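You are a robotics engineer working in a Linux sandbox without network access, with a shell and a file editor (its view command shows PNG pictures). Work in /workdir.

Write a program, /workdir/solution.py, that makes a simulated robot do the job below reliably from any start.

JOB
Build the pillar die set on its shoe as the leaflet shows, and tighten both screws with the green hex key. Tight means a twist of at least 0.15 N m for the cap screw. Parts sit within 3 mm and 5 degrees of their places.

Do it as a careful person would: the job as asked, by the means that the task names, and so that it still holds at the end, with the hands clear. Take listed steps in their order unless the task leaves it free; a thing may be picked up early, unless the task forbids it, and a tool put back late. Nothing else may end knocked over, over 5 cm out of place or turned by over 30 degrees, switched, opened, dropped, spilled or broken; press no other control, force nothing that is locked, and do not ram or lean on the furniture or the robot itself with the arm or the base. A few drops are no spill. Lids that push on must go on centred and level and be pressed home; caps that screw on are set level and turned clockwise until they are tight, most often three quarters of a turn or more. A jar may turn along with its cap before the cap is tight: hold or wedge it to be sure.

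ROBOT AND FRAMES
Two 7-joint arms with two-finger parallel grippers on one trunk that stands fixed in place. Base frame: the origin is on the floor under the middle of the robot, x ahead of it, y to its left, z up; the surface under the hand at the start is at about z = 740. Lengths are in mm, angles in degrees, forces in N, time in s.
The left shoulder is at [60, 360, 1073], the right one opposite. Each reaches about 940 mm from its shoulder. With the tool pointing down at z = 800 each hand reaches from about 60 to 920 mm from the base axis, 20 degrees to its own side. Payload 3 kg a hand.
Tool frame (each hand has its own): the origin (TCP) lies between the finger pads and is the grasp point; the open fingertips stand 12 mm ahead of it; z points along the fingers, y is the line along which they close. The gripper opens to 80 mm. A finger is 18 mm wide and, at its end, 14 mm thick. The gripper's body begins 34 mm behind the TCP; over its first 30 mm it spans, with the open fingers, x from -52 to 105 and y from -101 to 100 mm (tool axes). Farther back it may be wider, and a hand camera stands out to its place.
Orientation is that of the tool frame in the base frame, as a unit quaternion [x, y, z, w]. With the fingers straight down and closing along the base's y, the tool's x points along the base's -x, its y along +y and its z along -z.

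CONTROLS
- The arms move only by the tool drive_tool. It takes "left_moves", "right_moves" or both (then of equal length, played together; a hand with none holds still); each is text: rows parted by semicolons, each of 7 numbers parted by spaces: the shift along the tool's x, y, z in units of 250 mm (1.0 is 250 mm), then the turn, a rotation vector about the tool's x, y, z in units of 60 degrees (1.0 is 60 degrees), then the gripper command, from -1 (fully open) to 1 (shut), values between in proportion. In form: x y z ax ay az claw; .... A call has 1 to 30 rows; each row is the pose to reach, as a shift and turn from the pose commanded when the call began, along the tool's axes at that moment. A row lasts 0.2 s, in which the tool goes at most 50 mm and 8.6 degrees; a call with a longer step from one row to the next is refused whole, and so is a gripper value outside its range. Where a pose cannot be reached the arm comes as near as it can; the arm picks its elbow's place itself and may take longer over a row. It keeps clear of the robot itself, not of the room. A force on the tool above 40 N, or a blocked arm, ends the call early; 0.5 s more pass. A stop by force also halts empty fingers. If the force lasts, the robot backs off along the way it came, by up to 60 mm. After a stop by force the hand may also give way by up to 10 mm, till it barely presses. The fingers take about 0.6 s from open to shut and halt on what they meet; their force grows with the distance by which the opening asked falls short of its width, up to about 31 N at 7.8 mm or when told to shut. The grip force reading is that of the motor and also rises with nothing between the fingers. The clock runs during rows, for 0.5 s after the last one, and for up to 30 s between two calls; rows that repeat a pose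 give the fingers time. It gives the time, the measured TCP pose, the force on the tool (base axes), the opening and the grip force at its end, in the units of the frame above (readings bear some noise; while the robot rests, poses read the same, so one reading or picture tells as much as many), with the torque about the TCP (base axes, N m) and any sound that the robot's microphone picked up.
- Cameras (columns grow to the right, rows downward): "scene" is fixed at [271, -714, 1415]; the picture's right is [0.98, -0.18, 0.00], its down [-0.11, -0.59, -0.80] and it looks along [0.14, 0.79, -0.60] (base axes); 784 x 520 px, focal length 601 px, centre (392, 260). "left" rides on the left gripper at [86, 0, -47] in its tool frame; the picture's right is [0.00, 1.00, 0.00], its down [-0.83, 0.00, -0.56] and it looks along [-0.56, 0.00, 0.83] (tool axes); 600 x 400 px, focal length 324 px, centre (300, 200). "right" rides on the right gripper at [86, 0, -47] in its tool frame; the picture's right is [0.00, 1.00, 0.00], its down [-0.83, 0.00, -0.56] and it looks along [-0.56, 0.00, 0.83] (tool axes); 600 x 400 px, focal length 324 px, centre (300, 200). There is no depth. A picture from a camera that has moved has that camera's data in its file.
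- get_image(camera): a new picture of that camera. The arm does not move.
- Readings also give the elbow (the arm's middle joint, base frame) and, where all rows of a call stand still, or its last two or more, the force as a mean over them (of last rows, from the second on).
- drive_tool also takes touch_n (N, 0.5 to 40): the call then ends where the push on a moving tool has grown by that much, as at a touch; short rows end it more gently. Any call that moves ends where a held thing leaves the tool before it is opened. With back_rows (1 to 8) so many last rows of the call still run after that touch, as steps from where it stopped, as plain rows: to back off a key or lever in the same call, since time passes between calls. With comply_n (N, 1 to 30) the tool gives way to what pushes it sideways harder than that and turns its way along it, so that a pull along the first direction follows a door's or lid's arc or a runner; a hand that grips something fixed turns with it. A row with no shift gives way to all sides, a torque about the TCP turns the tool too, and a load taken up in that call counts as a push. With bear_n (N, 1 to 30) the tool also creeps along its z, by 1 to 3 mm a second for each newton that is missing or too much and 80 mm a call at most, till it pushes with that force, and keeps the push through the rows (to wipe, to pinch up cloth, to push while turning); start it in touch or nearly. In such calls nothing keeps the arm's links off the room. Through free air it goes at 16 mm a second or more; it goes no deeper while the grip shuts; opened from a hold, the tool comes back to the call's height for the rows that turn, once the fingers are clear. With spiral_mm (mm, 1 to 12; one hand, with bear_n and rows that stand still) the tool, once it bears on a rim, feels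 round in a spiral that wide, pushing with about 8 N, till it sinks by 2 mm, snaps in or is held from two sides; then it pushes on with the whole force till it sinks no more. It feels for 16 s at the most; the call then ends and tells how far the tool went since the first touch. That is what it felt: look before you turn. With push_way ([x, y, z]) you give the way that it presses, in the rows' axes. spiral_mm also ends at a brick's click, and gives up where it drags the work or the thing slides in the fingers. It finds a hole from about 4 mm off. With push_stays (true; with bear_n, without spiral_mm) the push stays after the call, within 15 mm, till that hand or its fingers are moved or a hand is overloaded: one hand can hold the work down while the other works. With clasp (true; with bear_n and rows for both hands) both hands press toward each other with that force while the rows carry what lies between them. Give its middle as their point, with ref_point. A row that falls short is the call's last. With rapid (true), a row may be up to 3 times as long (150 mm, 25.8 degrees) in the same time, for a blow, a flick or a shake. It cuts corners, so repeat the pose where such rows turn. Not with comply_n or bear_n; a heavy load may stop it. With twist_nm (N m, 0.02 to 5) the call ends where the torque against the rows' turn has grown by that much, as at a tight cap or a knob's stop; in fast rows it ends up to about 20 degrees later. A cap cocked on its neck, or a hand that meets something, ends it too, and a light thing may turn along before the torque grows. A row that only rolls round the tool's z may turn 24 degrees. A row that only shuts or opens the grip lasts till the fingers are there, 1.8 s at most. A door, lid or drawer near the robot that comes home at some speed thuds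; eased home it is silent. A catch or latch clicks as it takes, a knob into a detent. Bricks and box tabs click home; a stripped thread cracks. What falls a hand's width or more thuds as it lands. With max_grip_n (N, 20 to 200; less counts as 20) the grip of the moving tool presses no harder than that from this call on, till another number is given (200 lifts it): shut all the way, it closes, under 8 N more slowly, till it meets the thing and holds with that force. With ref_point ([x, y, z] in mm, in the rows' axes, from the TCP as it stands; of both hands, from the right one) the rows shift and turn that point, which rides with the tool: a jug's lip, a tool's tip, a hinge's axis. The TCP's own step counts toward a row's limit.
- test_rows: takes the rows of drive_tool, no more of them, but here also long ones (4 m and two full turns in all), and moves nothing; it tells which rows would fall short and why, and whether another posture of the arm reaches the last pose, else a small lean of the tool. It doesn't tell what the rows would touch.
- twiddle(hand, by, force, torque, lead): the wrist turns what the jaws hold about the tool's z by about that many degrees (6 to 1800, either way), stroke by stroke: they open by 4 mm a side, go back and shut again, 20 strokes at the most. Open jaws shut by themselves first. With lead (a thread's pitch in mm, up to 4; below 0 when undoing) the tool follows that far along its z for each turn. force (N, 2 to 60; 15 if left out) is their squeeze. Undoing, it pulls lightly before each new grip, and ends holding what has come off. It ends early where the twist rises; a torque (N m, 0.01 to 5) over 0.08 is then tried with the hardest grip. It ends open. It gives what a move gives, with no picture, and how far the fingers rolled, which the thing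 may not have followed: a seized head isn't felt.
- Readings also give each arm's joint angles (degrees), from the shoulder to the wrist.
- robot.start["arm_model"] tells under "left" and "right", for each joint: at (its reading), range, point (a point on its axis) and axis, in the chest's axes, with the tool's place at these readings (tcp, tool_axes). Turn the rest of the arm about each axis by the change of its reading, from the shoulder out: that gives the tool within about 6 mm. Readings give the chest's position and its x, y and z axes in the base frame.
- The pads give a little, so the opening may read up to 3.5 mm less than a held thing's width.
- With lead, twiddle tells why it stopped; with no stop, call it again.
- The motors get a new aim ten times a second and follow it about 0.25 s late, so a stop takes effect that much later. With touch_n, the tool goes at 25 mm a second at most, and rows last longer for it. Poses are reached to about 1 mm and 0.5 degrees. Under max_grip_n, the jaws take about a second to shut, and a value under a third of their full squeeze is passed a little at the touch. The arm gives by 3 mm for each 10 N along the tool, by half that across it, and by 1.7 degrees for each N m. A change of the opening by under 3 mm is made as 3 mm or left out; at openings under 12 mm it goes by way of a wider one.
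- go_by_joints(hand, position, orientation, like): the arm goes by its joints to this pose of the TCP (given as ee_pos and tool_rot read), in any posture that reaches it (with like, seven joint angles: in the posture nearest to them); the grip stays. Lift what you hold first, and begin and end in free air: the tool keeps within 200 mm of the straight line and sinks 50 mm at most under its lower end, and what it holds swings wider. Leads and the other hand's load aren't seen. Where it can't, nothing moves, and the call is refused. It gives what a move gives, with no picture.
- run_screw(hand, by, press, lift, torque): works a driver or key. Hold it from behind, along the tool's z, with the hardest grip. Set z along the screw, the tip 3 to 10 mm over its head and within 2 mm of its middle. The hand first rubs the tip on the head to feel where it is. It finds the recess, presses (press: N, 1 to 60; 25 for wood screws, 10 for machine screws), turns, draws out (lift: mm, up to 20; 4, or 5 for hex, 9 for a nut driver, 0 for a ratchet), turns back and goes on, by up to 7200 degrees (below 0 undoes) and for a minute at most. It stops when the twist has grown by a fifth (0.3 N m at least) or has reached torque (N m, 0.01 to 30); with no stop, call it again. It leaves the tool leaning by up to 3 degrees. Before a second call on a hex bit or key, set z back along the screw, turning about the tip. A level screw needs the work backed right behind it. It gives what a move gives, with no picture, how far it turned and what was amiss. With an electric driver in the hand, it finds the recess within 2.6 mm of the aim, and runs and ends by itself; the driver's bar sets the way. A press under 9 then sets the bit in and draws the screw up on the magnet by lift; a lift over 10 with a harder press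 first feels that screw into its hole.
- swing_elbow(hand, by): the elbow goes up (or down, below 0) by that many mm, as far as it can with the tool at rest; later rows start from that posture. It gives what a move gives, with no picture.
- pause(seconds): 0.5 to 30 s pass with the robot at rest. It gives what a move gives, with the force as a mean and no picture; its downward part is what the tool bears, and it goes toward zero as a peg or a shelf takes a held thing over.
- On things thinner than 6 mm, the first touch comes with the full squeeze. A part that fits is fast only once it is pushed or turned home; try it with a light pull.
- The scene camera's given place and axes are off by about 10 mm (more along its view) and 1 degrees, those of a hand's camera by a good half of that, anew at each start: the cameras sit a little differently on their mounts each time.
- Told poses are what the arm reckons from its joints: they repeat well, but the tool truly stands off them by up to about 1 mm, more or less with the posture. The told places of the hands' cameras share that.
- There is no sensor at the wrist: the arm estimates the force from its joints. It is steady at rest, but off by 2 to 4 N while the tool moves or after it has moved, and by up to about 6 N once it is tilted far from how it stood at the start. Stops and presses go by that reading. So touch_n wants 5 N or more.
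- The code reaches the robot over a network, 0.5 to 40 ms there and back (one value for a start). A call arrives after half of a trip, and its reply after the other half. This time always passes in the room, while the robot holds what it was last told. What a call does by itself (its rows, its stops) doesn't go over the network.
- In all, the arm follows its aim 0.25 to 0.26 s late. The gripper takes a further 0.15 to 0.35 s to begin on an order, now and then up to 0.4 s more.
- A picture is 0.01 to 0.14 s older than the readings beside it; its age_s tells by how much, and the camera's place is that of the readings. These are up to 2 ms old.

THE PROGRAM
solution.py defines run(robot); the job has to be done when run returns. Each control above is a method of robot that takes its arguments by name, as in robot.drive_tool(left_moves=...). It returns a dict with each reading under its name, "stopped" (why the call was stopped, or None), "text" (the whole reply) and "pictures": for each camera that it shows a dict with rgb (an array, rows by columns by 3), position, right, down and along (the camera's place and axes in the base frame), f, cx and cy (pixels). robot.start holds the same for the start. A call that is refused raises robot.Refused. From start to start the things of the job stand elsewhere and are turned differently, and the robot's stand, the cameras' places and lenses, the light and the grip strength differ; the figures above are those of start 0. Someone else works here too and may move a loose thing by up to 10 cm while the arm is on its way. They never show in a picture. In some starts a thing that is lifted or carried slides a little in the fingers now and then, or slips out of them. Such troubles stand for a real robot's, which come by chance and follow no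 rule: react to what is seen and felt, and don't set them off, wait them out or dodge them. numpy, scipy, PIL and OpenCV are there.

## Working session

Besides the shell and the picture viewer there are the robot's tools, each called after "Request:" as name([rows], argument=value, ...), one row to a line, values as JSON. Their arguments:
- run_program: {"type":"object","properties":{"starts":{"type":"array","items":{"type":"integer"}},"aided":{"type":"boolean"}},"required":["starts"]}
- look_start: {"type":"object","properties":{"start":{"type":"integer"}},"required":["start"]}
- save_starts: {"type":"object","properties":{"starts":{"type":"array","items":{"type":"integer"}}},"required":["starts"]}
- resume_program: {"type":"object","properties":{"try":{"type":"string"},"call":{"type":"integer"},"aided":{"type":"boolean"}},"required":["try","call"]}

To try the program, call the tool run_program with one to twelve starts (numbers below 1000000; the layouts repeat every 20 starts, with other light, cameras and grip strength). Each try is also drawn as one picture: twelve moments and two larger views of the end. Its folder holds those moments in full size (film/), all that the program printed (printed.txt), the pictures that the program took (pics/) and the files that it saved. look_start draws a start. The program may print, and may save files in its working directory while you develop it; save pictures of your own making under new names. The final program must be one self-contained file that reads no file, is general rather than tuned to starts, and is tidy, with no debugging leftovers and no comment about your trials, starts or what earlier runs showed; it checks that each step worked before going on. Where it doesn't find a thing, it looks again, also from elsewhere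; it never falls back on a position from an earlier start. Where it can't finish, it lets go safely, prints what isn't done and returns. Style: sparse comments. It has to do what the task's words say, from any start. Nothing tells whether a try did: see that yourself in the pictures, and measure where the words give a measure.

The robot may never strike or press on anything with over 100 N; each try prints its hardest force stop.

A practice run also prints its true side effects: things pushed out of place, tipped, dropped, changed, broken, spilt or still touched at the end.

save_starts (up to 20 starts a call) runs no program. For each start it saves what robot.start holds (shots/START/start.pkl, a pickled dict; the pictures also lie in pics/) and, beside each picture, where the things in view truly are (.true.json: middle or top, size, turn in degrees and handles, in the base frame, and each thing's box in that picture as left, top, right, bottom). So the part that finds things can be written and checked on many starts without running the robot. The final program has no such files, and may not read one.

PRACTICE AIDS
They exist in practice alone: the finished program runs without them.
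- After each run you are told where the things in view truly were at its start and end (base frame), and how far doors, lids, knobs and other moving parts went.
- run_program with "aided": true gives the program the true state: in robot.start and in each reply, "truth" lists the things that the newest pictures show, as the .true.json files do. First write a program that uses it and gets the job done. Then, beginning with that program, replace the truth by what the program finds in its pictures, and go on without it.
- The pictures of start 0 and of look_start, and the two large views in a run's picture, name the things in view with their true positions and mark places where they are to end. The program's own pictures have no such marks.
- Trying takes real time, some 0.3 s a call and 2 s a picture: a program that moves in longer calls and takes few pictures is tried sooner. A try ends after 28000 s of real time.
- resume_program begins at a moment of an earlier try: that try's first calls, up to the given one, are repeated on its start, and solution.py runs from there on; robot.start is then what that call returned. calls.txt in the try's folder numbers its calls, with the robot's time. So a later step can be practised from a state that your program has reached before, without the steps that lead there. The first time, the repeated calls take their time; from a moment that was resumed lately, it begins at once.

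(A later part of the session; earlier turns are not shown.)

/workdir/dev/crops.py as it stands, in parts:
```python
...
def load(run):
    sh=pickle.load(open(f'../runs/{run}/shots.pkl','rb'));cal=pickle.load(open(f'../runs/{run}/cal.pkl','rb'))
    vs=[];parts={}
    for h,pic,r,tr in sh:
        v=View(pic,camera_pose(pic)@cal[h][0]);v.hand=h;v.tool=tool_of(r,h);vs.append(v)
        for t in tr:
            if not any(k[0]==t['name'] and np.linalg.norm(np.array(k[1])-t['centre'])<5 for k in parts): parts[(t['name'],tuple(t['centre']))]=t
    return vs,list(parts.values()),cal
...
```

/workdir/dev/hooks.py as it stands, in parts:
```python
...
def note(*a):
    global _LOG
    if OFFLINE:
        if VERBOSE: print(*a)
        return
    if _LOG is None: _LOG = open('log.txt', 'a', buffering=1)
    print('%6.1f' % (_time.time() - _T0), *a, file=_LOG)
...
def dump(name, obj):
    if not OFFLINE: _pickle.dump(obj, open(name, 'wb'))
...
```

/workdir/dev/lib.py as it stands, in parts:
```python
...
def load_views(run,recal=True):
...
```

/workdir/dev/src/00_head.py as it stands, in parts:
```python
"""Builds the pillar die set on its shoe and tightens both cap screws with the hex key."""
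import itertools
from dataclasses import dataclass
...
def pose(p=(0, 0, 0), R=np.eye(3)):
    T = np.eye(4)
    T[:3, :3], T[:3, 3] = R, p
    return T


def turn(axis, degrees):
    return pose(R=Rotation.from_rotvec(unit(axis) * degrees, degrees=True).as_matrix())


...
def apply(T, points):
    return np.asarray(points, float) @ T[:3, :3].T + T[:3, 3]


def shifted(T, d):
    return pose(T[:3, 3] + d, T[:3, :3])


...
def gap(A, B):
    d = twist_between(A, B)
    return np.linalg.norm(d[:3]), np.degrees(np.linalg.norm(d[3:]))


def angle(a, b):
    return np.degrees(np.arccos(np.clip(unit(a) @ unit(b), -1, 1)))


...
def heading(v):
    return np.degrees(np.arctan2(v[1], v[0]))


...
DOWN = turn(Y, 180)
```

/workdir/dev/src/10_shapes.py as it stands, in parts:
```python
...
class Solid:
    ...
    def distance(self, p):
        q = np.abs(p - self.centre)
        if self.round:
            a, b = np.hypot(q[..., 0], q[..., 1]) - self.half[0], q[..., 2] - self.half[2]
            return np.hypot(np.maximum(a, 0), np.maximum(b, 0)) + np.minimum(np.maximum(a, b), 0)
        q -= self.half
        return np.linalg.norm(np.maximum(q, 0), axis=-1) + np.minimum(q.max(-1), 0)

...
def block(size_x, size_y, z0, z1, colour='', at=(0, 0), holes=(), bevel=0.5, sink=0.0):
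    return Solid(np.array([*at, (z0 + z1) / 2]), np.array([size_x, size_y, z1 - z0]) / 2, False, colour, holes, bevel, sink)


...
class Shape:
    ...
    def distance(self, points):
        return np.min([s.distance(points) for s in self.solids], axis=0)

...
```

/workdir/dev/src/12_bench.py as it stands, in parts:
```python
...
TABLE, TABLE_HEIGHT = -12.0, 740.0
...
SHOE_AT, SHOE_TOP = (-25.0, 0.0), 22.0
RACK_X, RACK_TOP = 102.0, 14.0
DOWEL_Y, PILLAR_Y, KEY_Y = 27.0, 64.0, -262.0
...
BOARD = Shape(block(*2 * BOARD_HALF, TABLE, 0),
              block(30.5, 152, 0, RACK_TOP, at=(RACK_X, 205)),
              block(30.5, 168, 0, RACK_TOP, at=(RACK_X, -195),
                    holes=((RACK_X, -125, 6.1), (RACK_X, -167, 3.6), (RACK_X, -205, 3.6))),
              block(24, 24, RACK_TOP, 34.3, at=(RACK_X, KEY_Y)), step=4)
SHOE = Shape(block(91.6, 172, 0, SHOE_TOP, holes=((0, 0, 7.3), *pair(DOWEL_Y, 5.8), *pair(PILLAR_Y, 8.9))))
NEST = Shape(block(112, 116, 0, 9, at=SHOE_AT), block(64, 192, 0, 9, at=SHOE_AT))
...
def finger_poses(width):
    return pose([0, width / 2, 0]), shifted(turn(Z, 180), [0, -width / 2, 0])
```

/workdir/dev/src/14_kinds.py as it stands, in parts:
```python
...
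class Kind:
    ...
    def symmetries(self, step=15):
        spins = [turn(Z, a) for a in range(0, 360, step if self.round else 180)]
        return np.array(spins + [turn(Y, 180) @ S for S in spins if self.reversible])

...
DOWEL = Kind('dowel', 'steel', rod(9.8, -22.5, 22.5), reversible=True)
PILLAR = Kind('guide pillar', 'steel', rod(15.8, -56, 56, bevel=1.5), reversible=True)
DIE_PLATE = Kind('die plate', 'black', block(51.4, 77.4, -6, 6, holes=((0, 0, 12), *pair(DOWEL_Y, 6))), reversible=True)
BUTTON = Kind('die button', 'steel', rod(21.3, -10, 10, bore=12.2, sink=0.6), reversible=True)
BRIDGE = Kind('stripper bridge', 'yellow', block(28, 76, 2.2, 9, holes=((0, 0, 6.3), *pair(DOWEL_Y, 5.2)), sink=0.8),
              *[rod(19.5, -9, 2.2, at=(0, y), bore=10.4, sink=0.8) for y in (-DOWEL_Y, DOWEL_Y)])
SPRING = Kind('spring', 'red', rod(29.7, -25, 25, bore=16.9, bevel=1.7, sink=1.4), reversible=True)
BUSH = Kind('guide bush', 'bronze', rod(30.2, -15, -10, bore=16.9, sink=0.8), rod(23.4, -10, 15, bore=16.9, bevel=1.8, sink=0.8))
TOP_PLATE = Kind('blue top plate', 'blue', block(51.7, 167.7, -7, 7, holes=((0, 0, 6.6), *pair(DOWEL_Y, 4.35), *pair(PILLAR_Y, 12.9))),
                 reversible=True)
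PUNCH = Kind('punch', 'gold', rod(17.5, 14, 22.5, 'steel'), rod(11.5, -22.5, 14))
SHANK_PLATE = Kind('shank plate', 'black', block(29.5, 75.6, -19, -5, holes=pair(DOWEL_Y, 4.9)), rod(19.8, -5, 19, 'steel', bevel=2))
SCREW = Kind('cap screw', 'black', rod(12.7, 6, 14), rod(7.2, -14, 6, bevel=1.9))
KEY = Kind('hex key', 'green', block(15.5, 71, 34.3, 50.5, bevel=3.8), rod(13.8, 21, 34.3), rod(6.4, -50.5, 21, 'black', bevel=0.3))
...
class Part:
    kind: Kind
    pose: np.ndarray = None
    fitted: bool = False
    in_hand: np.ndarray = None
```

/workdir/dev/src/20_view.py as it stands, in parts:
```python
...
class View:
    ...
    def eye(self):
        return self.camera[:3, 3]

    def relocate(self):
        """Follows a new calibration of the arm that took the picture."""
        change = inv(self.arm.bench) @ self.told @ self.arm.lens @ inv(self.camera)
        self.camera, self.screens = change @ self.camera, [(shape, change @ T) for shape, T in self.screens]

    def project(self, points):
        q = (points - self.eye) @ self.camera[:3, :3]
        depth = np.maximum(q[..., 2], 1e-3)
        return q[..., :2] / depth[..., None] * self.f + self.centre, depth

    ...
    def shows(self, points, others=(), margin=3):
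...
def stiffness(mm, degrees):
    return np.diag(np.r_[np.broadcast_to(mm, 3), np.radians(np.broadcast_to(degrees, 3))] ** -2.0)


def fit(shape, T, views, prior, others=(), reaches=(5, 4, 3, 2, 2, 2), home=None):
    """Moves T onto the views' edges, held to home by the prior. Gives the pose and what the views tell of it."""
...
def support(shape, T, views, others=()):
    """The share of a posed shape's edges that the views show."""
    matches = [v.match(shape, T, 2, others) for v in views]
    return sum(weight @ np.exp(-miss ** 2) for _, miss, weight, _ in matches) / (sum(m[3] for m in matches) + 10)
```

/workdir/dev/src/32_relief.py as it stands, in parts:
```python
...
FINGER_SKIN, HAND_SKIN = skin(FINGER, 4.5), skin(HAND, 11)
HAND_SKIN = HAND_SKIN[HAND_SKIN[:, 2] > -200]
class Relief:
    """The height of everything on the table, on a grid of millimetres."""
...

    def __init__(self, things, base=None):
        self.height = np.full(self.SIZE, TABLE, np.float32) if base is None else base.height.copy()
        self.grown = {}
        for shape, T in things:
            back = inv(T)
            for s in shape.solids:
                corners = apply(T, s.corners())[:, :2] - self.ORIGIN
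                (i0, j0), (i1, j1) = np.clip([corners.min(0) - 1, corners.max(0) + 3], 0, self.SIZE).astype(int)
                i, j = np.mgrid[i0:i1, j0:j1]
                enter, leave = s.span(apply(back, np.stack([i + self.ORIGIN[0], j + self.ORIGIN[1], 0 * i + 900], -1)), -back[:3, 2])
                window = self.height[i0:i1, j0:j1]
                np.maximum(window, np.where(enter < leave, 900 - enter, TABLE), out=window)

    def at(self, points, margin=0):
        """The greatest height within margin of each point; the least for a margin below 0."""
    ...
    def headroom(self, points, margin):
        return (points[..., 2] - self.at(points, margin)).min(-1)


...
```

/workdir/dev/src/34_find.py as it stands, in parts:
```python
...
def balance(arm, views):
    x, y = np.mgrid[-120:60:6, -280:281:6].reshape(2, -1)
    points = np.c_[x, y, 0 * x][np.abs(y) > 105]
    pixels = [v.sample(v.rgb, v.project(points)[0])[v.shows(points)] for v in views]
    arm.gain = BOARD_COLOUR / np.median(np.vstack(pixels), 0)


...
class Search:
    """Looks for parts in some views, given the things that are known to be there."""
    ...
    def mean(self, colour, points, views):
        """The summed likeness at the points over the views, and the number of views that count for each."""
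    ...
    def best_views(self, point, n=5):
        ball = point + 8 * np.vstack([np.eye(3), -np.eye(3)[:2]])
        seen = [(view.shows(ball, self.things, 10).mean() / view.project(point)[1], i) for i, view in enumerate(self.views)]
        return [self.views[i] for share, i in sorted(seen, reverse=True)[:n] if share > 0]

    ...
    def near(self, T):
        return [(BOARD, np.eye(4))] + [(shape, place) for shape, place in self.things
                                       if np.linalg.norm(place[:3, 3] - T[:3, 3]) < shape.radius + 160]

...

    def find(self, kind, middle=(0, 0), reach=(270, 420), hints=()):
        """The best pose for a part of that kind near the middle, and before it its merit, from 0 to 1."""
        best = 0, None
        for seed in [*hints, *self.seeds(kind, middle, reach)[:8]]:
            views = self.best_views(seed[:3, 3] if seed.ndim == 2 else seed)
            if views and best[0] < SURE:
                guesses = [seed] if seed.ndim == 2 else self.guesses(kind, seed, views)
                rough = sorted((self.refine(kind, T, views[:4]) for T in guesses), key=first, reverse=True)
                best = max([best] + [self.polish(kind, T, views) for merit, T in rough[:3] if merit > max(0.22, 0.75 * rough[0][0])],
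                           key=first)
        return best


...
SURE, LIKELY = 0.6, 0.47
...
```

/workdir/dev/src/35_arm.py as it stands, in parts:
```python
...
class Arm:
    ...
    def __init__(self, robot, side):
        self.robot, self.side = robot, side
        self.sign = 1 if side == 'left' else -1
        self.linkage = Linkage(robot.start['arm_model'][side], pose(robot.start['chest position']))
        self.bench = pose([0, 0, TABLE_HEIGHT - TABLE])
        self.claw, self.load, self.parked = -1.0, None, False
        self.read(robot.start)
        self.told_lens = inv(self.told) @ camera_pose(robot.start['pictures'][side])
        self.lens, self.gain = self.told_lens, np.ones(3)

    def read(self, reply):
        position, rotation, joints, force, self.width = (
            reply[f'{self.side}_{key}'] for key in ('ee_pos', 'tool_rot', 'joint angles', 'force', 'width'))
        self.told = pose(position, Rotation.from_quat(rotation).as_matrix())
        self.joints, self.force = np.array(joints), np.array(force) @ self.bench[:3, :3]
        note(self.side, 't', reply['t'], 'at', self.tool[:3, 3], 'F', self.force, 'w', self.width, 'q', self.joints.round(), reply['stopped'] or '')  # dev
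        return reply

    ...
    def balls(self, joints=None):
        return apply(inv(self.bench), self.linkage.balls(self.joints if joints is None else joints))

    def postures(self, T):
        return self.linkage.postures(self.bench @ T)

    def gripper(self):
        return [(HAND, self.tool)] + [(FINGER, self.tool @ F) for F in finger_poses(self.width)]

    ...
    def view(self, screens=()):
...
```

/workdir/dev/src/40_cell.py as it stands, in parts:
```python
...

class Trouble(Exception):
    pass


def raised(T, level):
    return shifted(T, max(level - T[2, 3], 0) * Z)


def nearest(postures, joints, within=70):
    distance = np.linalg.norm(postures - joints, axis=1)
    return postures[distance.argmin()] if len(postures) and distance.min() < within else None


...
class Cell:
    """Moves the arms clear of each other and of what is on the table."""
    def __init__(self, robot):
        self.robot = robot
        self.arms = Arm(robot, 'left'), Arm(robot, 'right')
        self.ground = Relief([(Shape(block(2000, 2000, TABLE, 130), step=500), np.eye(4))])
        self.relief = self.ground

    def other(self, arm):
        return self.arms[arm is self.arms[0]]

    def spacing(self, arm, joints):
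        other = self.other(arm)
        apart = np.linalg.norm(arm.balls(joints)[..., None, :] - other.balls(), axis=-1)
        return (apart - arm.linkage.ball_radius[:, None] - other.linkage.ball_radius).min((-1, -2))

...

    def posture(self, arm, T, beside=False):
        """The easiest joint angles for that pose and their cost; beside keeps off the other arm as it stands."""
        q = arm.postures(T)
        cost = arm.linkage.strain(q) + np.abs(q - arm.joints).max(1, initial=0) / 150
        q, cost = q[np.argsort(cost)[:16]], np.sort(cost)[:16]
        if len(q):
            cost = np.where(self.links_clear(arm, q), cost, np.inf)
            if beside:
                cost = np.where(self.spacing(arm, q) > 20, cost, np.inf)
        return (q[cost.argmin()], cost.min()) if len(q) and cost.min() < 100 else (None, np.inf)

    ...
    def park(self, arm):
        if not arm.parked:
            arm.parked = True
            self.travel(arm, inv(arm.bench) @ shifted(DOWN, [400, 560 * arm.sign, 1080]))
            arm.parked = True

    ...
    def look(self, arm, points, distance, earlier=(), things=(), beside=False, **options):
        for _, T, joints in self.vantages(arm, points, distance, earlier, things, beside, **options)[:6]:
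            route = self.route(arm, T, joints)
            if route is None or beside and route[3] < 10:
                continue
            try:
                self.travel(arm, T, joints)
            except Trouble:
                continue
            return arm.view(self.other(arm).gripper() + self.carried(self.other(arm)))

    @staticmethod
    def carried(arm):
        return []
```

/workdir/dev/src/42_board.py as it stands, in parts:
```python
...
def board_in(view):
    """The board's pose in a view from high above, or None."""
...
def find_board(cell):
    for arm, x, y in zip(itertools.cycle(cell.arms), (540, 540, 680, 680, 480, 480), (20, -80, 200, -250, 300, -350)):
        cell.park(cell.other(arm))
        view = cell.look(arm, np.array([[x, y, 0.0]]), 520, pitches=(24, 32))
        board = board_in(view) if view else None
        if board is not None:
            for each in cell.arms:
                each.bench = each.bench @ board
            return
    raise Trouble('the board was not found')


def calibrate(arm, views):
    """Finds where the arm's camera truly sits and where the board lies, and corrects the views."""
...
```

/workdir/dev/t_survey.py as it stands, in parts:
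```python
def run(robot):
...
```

View /tmp/m.png

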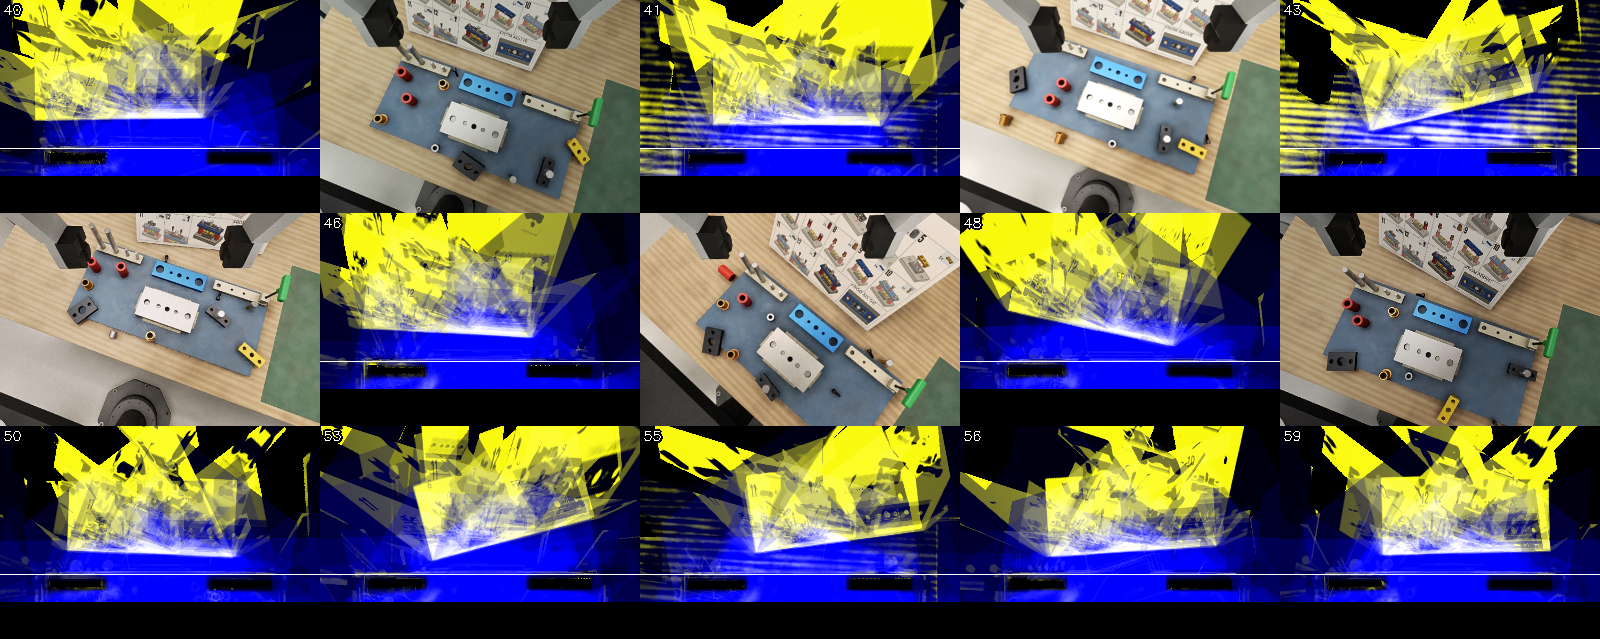

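```bash
cd /workdir/dev; cat > src/44_scene.py <<'E'
# ---------------------------------------------------------------- what is known of the table

LEAFLET = Shape(block(6, 450, 0, 335), step=100)
RACKS = Shape(*BOARD.solids[1:], step=4)
RACK_SEATS = {DOWEL: [pose([RACK_X, y, 23.5]) for y in (143, 177)], PILLAR: [pose([RACK_X, y, 57]) for y in (217, 262)],
              KEY: [shifted(turn(Z, 90), [RACK_X, KEY_Y, 66])]}


def leaflet_in(search):
    """The leaflet's pose, by the white edge on which it stands."""
    x, y = np.mgrid[100:460:4, -520:521:4]
    total, count = search.mean('white', np.stack([x, y, 0 * x + TABLE], -1), search.views)
    white, guesses = (total / (count + 0.3)).astype(np.float32), []
    u, v = np.mgrid[-160:161:4, -240:241:4]
    for yaw in range(-36, 37, 2):
        behind, along, _ = apply(turn(Z, -yaw), np.stack([u, v, 0 * u], -1)).transpose(2, 0, 1)
        edge = np.sign(behind) * (np.abs(behind) < 20) * (np.abs(along) < 210)
        response = cv2.filter2D(white, -1, (2 * edge / np.abs(edge).sum()).astype(np.float32), borderType=cv2.BORDER_CONSTANT) * (x > 140)
        guesses.append((response.max(), shifted(turn(Z, yaw), [x.flat[response.argmax()] - 6, y.flat[response.argmax()], TABLE])))
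    contrast, foot = max(guesses, key=first)
    note('leaflet', contrast, foot[:3, 3], heading(foot[:3, 0]))  # dev
    return [(LEAFLET, foot @ turn(Y, 33))] if contrast > 0.25 else []


class Scene:
    """Keeps track of the parts, and looks for those whose place isn't known."""

    def __init__(self, cell):
        self.cell = cell
        self.shoe = pose([*SHOE_AT, 0])
        self.leaflet = []
        self.parts = [Part(kind) for kind in (KEY, PILLAR, PILLAR, DOWEL, DOWEL, TOP_PLATE, SPRING, SPRING, BRIDGE, BUSH, BUSH,
                                              SHANK_PLATE, DIE_PLATE, PUNCH, SCREW, SCREW, BUTTON)]

    def assembly(self, without=None):
        return [(SHOE, self.shoe)] + [(p.kind.shape, p.pose) for p in self.parts if p.fitted and p is not without]

    def things(self, without=None):
        loose = [(p.kind.shape, p.pose) for p in self.parts if p.pose is not None and not p.fitted and p is not without]
        return [(RACKS, np.eye(4)), (NEST, np.eye(4))] + self.leaflet + self.assembly(without) + loose

    def relief(self, without=None):
        return Relief([(BOARD, np.eye(4))] + self.things(without))

    def update(self):
        self.cell.relief = self.relief()

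    def search(self, views, part):
        return Search(views, self.things(part), self.relief(part))

    def survey(self, arm, calibrating=False):
        """Pictures of the arm's half of the table."""
        self.cell.park(self.cell.other(arm))
        views = []
        for pitch in (32, 0, 8, -8, 16) if calibrating else (16,):
            views += self.cell.look(arm, np.array([[-10.0, 0, 10]]), 290, views, pitches=(pitch,))
        if calibrating and not calibrate(arm, views):
            raise Trouble(f'the {arm.side} camera could not be calibrated')
        outer = []
        for x, y in ((-100, 140), (70, 150), (60, 280), (-100, 280)):
            outer += self.cell.look(arm, np.array([[x, y * arm.sign, 10.0]]), 310, outer, pitches=(0, 16, 32))
        if calibrating:
            calibrate(arm, views + outer)
            balance(arm, views + outer)
        return views + outer

    def set_up(self):
        overview = find_board(self.cell)
        views = self.survey(self.cell.arms[0], True) + self.survey(self.cell.arms[1], True)
        overview.relocate()
        self.leaflet = leaflet_in(Search(views + [overview], self.things(), None))
        self.shoe = fit(SHOE, self.shoe, views, stiffness([2, 2, 0.01], [0.01, 0.01, 1]), [(NEST, np.eye(4))], (3, 2, 2))[0]
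        for part in self.parts:
            self.spot(part, views)
        self.update()

    def spot(self, part, views, middle=(0, 0), reach=(270, 420)):
        """Looks for a loose part in the views, first where it should be; tells whether it is there."""
        search = self.search(views, part)
        taken = [p.pose for p in self.parts if p is not part and p.pose is not None]
        for seat in RACK_SEATS.get(part.kind, ()):
            if all(gap(seat, T)[0] > 8 for T in taken) and (np.abs(seat[:2, 3] - middle) <= reach).all():
                merit, T = search.seated(part.kind, seat)
                if merit > LIKELY:
                    note('racked', part.kind.name, round(merit, 2), T[:3, 3], angle(T[:3, 2], Z).round(1))  # dev
                    part.pose = T
                    return True
        merit, T = search.find(part.kind, middle, reach, [] if part.pose is None else [part.pose])
        note('spot', part.kind.name, round(merit, 2), None if T is None else (T[:3, 3], angle(T[:3, 2], Z).round(1)), [v.index for v in views])  # dev
        part.pose = T if merit > LIKELY else None
        return part.pose is not None

    def close_views(self, point, distance, count, arm=None):
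        arm = arm or self.cell.arms[int(point[1] + self.cell.arms[0].bench[1, 3] < 0)]
        points, views = point + 12 * np.vstack([np.eye(3), -np.eye(3)[:2]]), []
        for _ in range(count):
            views += self.cell.look(arm, points, distance, views, self.things(), pitches=(0, 16, 32))
        return views

    def hunt(self, part, near=None):
        """Looks for a lost part: near where it was, then all over, then round the table's rim."""
        part.pose = None
        self.update()
        views = []
        if near is not None:
            views = self.close_views(np.r_[near[:2], 10], 300, 3)
            self.spot(part, views, near[:2], (180, 180))
        for arm in sorted(self.cell.arms, key=lambda arm: near is not None and arm.sign * near[1] < 0):
            if part.pose is None:
                views += self.survey(arm)
                self.review(views)
                self.spot(part, views)
        for x, y in ((-120, 430), (100, 430), (-120, -430), (100, -430), (190, 0), (-170, 0), (0, 580), (0, -580)):
            if part.pose is None:
                self.spot(part, self.close_views(np.array([x, y, 0.0]), 330, 2), (x, y), (200, 200))
        self.update()
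        if part.pose is None:
            raise Lost(f'the {part.kind.name} was not found')

    def review(self, views, without=None):
        """Looks again for the loose parts that the views should show and don't."""
        for part in self.parts:
            if part.pose is not None and not part.fitted and part is not without:
                search = Search(views, self.things(part), None)
                if search.absent(part.kind, part.pose):
                    note('absent', part.kind.name, part.pose[:3, 3])  # dev
                    part.last = part.pose[:3, 3]
                    self.spot(part, views, part.last[:2], (130, 130))
        self.update()
E
cat > src/46_plan.py <<'E'
# ---------------------------------------------------------------- choosing grips

ACROSS, ALONG, AXIAL = turn(Z, 90) @ DOWN, DOWN, turn(X, 90) @ DOWN

# Where the pads may take a part: the way they close, the middle between them, the width, a cost.
SITES = {
    DOWEL: [(ALONG, z * Z, 10, 0) for z in (17, 11, 0)],
    PILLAR: [(ALONG, z * Z, 16, 0) for z in (46, 34, 18, 0)],
    DIE_PLATE: [(ACROSS, y * Y, 52, abs(y) / 12) for y in (0, -16, 16)] + [(AXIAL, 18 * X, 12, 3)],
    BUTTON: [(ALONG, z * Z, 21.6, 0) for z in (6, 0)] + [(AXIAL, 0 * Z, 20, 3)],
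    BRIDGE: [(ACROSS, [0, y, 5.6], 28, abs(y) / 20) for y in (0, -14, 14, -27, 27)] + [(ALONG, 5.6 * Z, 76, 1.5)]
            + [(AXIAL, y * Y, 18, 3) for y in (-27, 27)],
    SPRING: [(ALONG, z * Z, 30, 0) for z in (19, 12, 0)] + [(AXIAL, 0 * Z, 50, 3)],
    BUSH: [(ALONG, z * Z, 23.6, 0) for z in (10, 4)] + [(ALONG, -12.5 * Z, 30.5, 1.5), (AXIAL, 0 * Z, 30, 3)],
    TOP_PLATE: [(ACROSS, y * Y, 52, abs(y) / 8) for y in (0, -16, 16)] + [(AXIAL, 18 * X, 14, 3)],
    PUNCH: [(ALONG, 18.2 * Z, 17.8, 0), (ALONG, 0 * Z, 11.6, 0.5), (ALONG, -8 * Z, 11.6, 1), (AXIAL, 0 * Z, 45, 3)],
    SHANK_PLATE: [(ACROSS, [0, y, -12], 30, abs(y) / 14) for y in (0, -20, 20)] + [(ALONG, -12 * Z, 76, 2.5)]
                 + [(way, 9 * Z, 20, 1.5) for way in (ACROSS, ALONG)],
    SCREW: [(ALONG, 10 * Z, 12.9, 0), (ALONG, -6 * Z, 7.2, 2), (AXIAL, 0 * Z, 28, 3)],
    KEY: [(ACROSS, 42.4 * Z, 16, 0)],
}
PAD = np.array([(x, 0, z) for x in np.arange(-8.5, 9) for z in np.arange(-7.5, 12)])
FINGERTIPS = FINGER_SKIN[FINGER_SKIN[:, 2] > -35]


@dataclass
class Grip:
    tool: np.ndarray
    width: float
    cost: float


@dataclass
class Reach:
    """A way for an arm to stand at a part: the tool's pose, the part's, the joints, and how far the jaws may open."""
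    cost: float
    tool: np.ndarray = None
    part: np.ndarray = None
    joints: np.ndarray = None
    opening: float = 0


@dataclass
class Plan:
    cost: float
    arm: Arm = None
    grip: Grip = None
    pick: Reach = None
    place: Reach = None


def fingers_at(width):
    return np.vstack([apply(F, FINGERTIPS) for F in finger_poses(width)])


def spread(poses, points):
    return points @ poses[:, :3, :3].transpose(0, 2, 1) + poses[:, None, :3, 3]


@functools.cache
def grips(kind):
    found = []
    for way, point, width, cost in SITES[kind]:
        for roll, (x, z) in itertools.product(range(-180, 180, 6), ((0, 2), (0, 6.5), (0, 9), (-5, 5), (5, 5), (-6, 8), (6, 8))):
            T = shifted(way, point) @ turn(Y, roll) @ pose([-x, 0, -z])
            distances = np.array([kind.shape.distance(apply(T @ F, PAD)) for F in finger_poses(width)]).max(0)
            touch = PAD[distances < max(distances.min(), 0) + 0.12]
            span = np.linalg.norm(np.ptp(touch, axis=0)) if distances.min() < 0.8 else 0
            if (span > 5.5 and kind.shape.distance(apply(T, fingers_at(width))).min() > -0.6
                    and kind.shape.distance(apply(T, HAND_SKIN[HAND_SKIN[:, 2] > -115])).min() > 4):
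                lever = np.linalg.norm(apply(T, touch.mean(0)) - kind.weight_at)
                found.append(Grip(T, width, cost + 14 / span + abs(touch[:, 0].mean()) / 8 + 0.2 * lever / span))
    return found


def tilt_cost(tools):
    tilt, slant = np.degrees(np.arccos(np.clip(-tools[..., 2, 2], -1, 1))), np.degrees(np.arcsin(np.abs(tools[..., 2, 1]).clip(0, 1)))
    return np.where((tilt < 62) & (slant < 32), (tilt / 36) ** 2 + (slant / 20) ** 2, np.inf)


def crowding(relief, tools, width):
    """For each tool pose, a cost for how little room the gripper has there, and the jaws' opening."""
    cost, openings, left = np.full(len(tools), np.inf), np.zeros(len(tools)), np.arange(len(tools))
    for penalty, play, margin in ((3.5, 2.5, 1), (1.2, 4, 2), (0, 7, 4)):
        opening = min(width + 2 * play, 80)
        for points, beside, above in ((fingers_at(opening), margin, 1.2), (HAND_SKIN, margin + 5, margin + 2), (fingers_at(width), 1, 1.2)):
            left = left[relief.headroom(spread(tools[left], points), beside) > above]
        cost[left], openings[left] = penalty, opening
    return cost, openings


def reaches(cell, arms, relief, places, extra, grip, weight, bound):
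    """For each arm the cheapest way to hold the grip with the part at one of the places."""
    tools = places @ grip.tool
    cost = extra + weight * tilt_cost(tools)
    some = np.flatnonzero(cost < bound)
    penalty, openings = crowding(relief, tools[some], grip.width)
    cost, best = cost[some] + penalty, {arm: Reach(bound) for arm in arms}
    for k, arm in itertools.product(np.argsort(cost)[:40], arms):
        if cost[k] + 0.3 < best[arm].cost:
            joints, strain = cell.posture(arm, tools[some[k]], moving=0.3)
            if cost[k] + strain < best[arm].cost and nearest(arm.postures(raised(tools[some[k]], 200)), joints) is not None:
                best[arm] = Reach(cost[k] + strain, tools[some[k]], places[some[k]], joints, openings[k])
    return best


def plan_move(cell, relief, part, places, extra, bound=16, weight=1.3):
    """The cheapest grip that takes the part to one of the places, each of which has an extra cost."""
    starts = part.pose @ part.kind.symmetries()
    floors = [(g.cost + tilt_cost(starts @ g.tool).min(), (extra + weight * tilt_cost(places @ g.tool)).min(), g) for g in grips(part.kind)]
    best = Plan(bound)
    for to_pick, to_place, grip in sorted(floors, key=lambda floor: floor[0] + floor[1]):
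        if to_pick + to_place + 0.8 > best.cost:
            break
        picks = reaches(cell, cell.arms, relief, starts, grip.cost, grip, 1, best.cost - to_place - 0.4)
        arms = [arm for arm in cell.arms if picks[arm].tool is not None]
        if arms:
            for arm, place in reaches(cell, arms, relief, places, extra, grip, weight, best.cost - min(picks[a].cost for a in arms)).items():
                if place.tool is not None and picks[arm].cost + place.cost < best.cost:
                    best = Plan(picks[arm].cost + place.cost, arm, grip, picks[arm], place)
    return best if best.arm else None


def free_spots(relief, near, count=5):
    """Level places on the board with the most room round them."""
    flat = (relief.height == 0).astype(np.uint8)
    room = cv2.distanceTransform((relief.height <= 0).astype(np.uint8), cv2.DIST_L2, 5)
    x, y = np.mgrid[:flat.shape[0], :flat.shape[1]] + relief.ORIGIN[:, None, None]
    worth = (np.minimum(room, 70) - np.hypot(x - near[0], y - near[1]) / 25) * (cv2.distanceTransform(flat, cv2.DIST_L2, 5) > 42)
    spots = []
    while len(spots) < count and worth.max() > 0:
        spots.append(np.array([x.flat[worth.argmax()], y.flat[worth.argmax()], 0.0]))
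        worth[np.hypot(x - spots[-1][0], y - spots[-1][1]) < 35] = 0
    return spots


def resting_places(kind, rest, spots):
    """Poses in which the part may be let go so that it comes to that rest, and their costs."""
    corners, weight = apply(rest, kind.shape.corners), apply(rest, kind.weight_at)
    foot = corners[corners[:, 2] < corners[:, 2].min() + 0.3] - weight
    places, extra = [], []
    for axis, side in ((Y, foot[:, 0].max()), (-Y, -foot[:, 0].min()), (X, -foot[:, 1].min()), (-X, foot[:, 1].max())):
        for lean in (0, 6, 12, 18)[int(bool(places)):]:
            if lean <= max(0.45 * np.degrees(np.arctan2(side, -foot[0, 2])), 0):
                for (k, spot), yaw in itertools.product(enumerate(spots), range(0, 360, 30)):
                    T = turn(Z, yaw) @ turn(axis, lean) @ rest
                    places.append(shifted(T, spot - Z * apply(T, kind.shape.corners)[:, 2].min()))
                    extra.append(lean / 8 + k / 6)
    return np.array(places).reshape(-1, 4, 4), np.array(extra)
E
python3 - <<'E'
p='src/00_head.py';s=open(p).read()
s=s.replace('import itertools','import functools\nimport itertools');open(p,'w').write(s)
p='src/14_kinds.py';s=open(p).read()
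s=s.replace("    in_hand: np.ndarray = None\n","    in_hand: np.ndarray = None\n    last: np.ndarray = None\n");open(p,'w').write(s)
p='src/40_cell.py';s=open(p).read()
s=s.replace("class Trouble(Exception):\n    pass\n",'class Trouble(Exception):\n    """Something went wrong that another try may mend."""\n\n\nclass Lost(Exception):\n    """The job can\'t go on."""\n')
s=s.replace("def posture(self, arm, T, beside=False):","def posture(self, arm, T, beside=False, moving=1.0):")
s=s.replace("+ np.abs(q - arm.joints).max(1, initial=0) / 150","+ moving * np.abs(q - arm.joints).max(1, initial=0) / 150")
s=s.replace("""            return arm.view(self.other(arm).gripper() + self.carried(self.other(arm)))

    @staticmethod
    def carried(arm):
        return []
""","""            return [arm.view(self.other(arm).gripper())]
        return []
""")
s=s.replace("""        apart = np.linalg.norm(arm.balls(joints)[..., None, :] - other.balls(), axis=-1)
        return (apart - arm.linkage.ball_radius[:, None] - other.linkage.ball_radius).min((-1, -2))""","""        theirs = other.balls(np.array([other.joints, *other.bound_for]))
        apart = np.linalg.norm(arm.balls(joints)[..., None, None, :] - theirs, axis=-1)
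        return (apart - arm.linkage.ball_radius[:, None, None] - other.linkage.ball_radius).min((-1, -2, -3))""")
s=s.replace("        self.ground = Relief([(Shape(block(2000, 2000, TABLE, 130), step=500), np.eye(4))])\n        self.relief = self.ground\n","        self.relief = Relief([(Shape(block(2000, 2000, TABLE, 130), step=500), np.eye(4))])\n")
open(p,'w').write(s)
p='src/35_arm.py';s=open(p).read()
s=s.replace("self.claw, self.load, self.parked = -1.0, None, False","self.claw, self.load, self.parked, self.bound_for = -1.0, None, False, []")
open(p,'w').write(s)
p='src/42_board.py';s=open(p).read()
s=s.replace("""        view = cell.look(arm, np.array([[x, y, 0.0]]), 520, pitches=(24, 32))
        board = board_in(view) if view else None
        if board is not None:
            for each in cell.arms:
                each.bench = each.bench @ board
            return
    raise Trouble(""","""        for view in cell.look(arm, np.array([[x, y, 0.0]]), 520, pitches=(24, 32)):
            board = board_in(view)
            if board is not None:
                for each in cell.arms:
                    each.bench = each.bench @ board
                return view
    raise Lost(""")
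open(p,'w').write(s)
p='src/32_relief.py';s=open(p).read()
s=s.replace("def __init__(self, things, base=None):\n        self.height = np.full(self.SIZE, TABLE, np.float32) if base is None else base.height.copy()","def __init__(self, things):\n        self.height = np.full(self.SIZE, TABLE, np.float32)")
s=s.replace("(points[..., 2] - self.at(points, margin)).min(-1)","(points[..., 2] - self.at(points, margin)).min(-1, initial=np.inf)")
open(p,'w').write(s)
p='src/34_find.py';s=open(p).read()
s=s.replace('''    def find(self, kind''','''    def seated(self, kind, seat, mm=1.0, degrees=1.0):
        """How well the views show the part at a seat that holds it, and its pose there."""
        views = self.best_views(apply(seat, 0.7 * kind.top * Z))
        T = fit(kind.shape, seat, views, stiffness(mm, degrees), self.near(seat), (3, 3, 2, 2))[0]
        return support(kind.shape, T, views, self.near(T)), T

    def absent(self, kind, T):
        views = [v for v in self.views if v.project(T[:3, 3])[1] < 380 and v.shows(apply(T, kind.flesh), self.things, 12).mean() > 0.85]
        if not views:
            return False
        T = fit(kind.shape, T, views, stiffness(1.5, 3), self.near(T), (3, 2))[0]
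        return support(kind.shape, T, views, self.near(T)) < 0.27

    def find(self, kind''')
open(p,'w').write(s)
E
cat > fake.py <<'E'
from lib import *
import lib
class FakeRobot:
    class Refused(Exception): pass
    def __init__(s,n): s.start=pickle.load(open(f'../shots/{n%20}/start.pkl','rb'))
def offline_scene(run):
    n=int(run.split('start')[1]);cell=Cell(FakeRobot(n));vs=load_views(run)
    for arm in cell.arms:
        L=[v for v in vs if v.arm.side==arm.side];arm.lens,arm.bench=L[0].arm.lens,L[0].arm.bench
        for v in L:v.arm=arm
        balance(arm,L)
    sc=Scene(cell)
    f=f'/tmp/scene_{run}.pkl'
    if os.path.exists(f):
        sc.leaflet,P=pickle.load(open(f,'rb'));sc.leaflet=[(LEAFLET,T) for T in sc.leaflet]
        for p,T in zip(sc.parts,P):p.pose=T
    else:
        sc.leaflet=leaflet_in(Search(vs,sc.things(),None))
        for p in sc.parts: sc.spot(p,vs[1:])
        pickle.dump(([T for _,T in sc.leaflet],[p.pose for p in sc.parts]),open(f,'wb'))
    sc.update();return sc,vs
if __name__=='__main__':
    lib.VERBOSE=True
    for r in sys.argv[1:]: offline_scene('009_start'+r)
E
export OMP_NUM_THREADS=1; (python3 fake.py 40 41 43 46 48 >/tmp/a.txt & python3 fake.py 50 53 55 56 59 >/tmp/b.txt; wait); cat /tmp/a.txt /tmp/b.txt | grep -E 'leaflet|None|dowel|pillar|key' | cut -c1-80 | awk 'NR<14 || /leaflet|None|spot/ || $0 ~ / 0\.[45]/'; python3 - <<'E'
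from lib import *
for k in SITES:
    t=time.time();g=grips(k);print(k.name,len(g),round(time.time()-t,1),round(min(x.cost for x in g),2),sorted({x.width for x in g}))
E
```

```text
leaflet 0.7964824 [198. 104. -12.] 0.0
racked hex key 0.75 [ 102.06 -262.05   66.19] 0.2
racked guide pillar 0.81 [102.22 217.18  57.31] 0.3
racked guide pillar 0.71 [102.12 262.53  56.95] 0.1
racked dowel 0.7 [102.07 143.4   23.05] 0.7
racked dowel 0.72 [102.11 177.27  23.13] 0.3
leaflet 0.7871079 [182.   8. -12.] 0.0
racked hex key 0.72 [ 102.04 -261.97   65.47] 0.1
racked guide pillar 0.66 [102.72 216.91  56.69] 0.3
racked guide pillar 0.72 [102.81 262.16  56.76] 0.4
racked dowel 0.65 [102.07 142.76  23.44] 0.6
racked dowel 0.64 [102.26 176.94  23.16] 0.3
leaflet 0.62603194 [218. -32. -12.] 13.999999999999998
leaflet 0.73143387 [194.  76. -12.] -4.0
racked guide pillar 0.68 [102.07 217.25  56.78] 0.5
racked guide pillar 0.71 [101.62 262.48  56.66] 0.5
racked dowel 0.61 [101.89 142.91  23.06] 0.4
leaflet 0.74440295 [206.  76. -12.] -12.0
leaflet 0.7098962 [174.  20. -12.] -2.0
leaflet 0.6966133 [210. -80. -12.] 13.999999999999998
racked hex key 0.74 [ 102.19 -261.97   66.26] 0.5
leaflet 0.7157531 [ 206. -104.  -12.] 8.0
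racked dowel 0.58 [102.   143.08  23.12] 0.8
racked dowel 0.57 [101.95 177.2   23.03] 0.2
leaflet 0.71769935 [182. -36. -12.] 4.0
racked hex key 0.6 [ 102.13 -262.34   64.71] 0.4
racked guide pillar 0.82 [102.01 216.68  57.33] 0.4
racked dowel 0.69 [102.26 177.05  22.86] 0.4
leaflet 0.7280951 [178. -64. -12.] 0.0
racked dowel 0.61 [102.49 143.19  22.67] 0.5
dowel 276 0.2 0.74 [10]
guide pillar 399 0.2 0.83 [16]
die plate 1073 0.5 0.62 [12, 52]
die button 788 0.2 0.73 [20, 21.6]
stripper bridge 2295 1.5 0.77 [18, 28, 76]
spring 1143 0.3 0.73 [30, 50]
guide bush 816 0.4 0.56 [23.6, 30, 30.5]
blue top plate 643 0.5 0.58 [14, 52]
punch 683 0.3 1.27 [11.6, 17.8, 45]
shank plate 1495 0.9 0.61 [20, 30, 76]
cap screw 276 0.2 1.9 [7.2, 12.9, 28]
hex key 248 0.2 0.6 [16]
```

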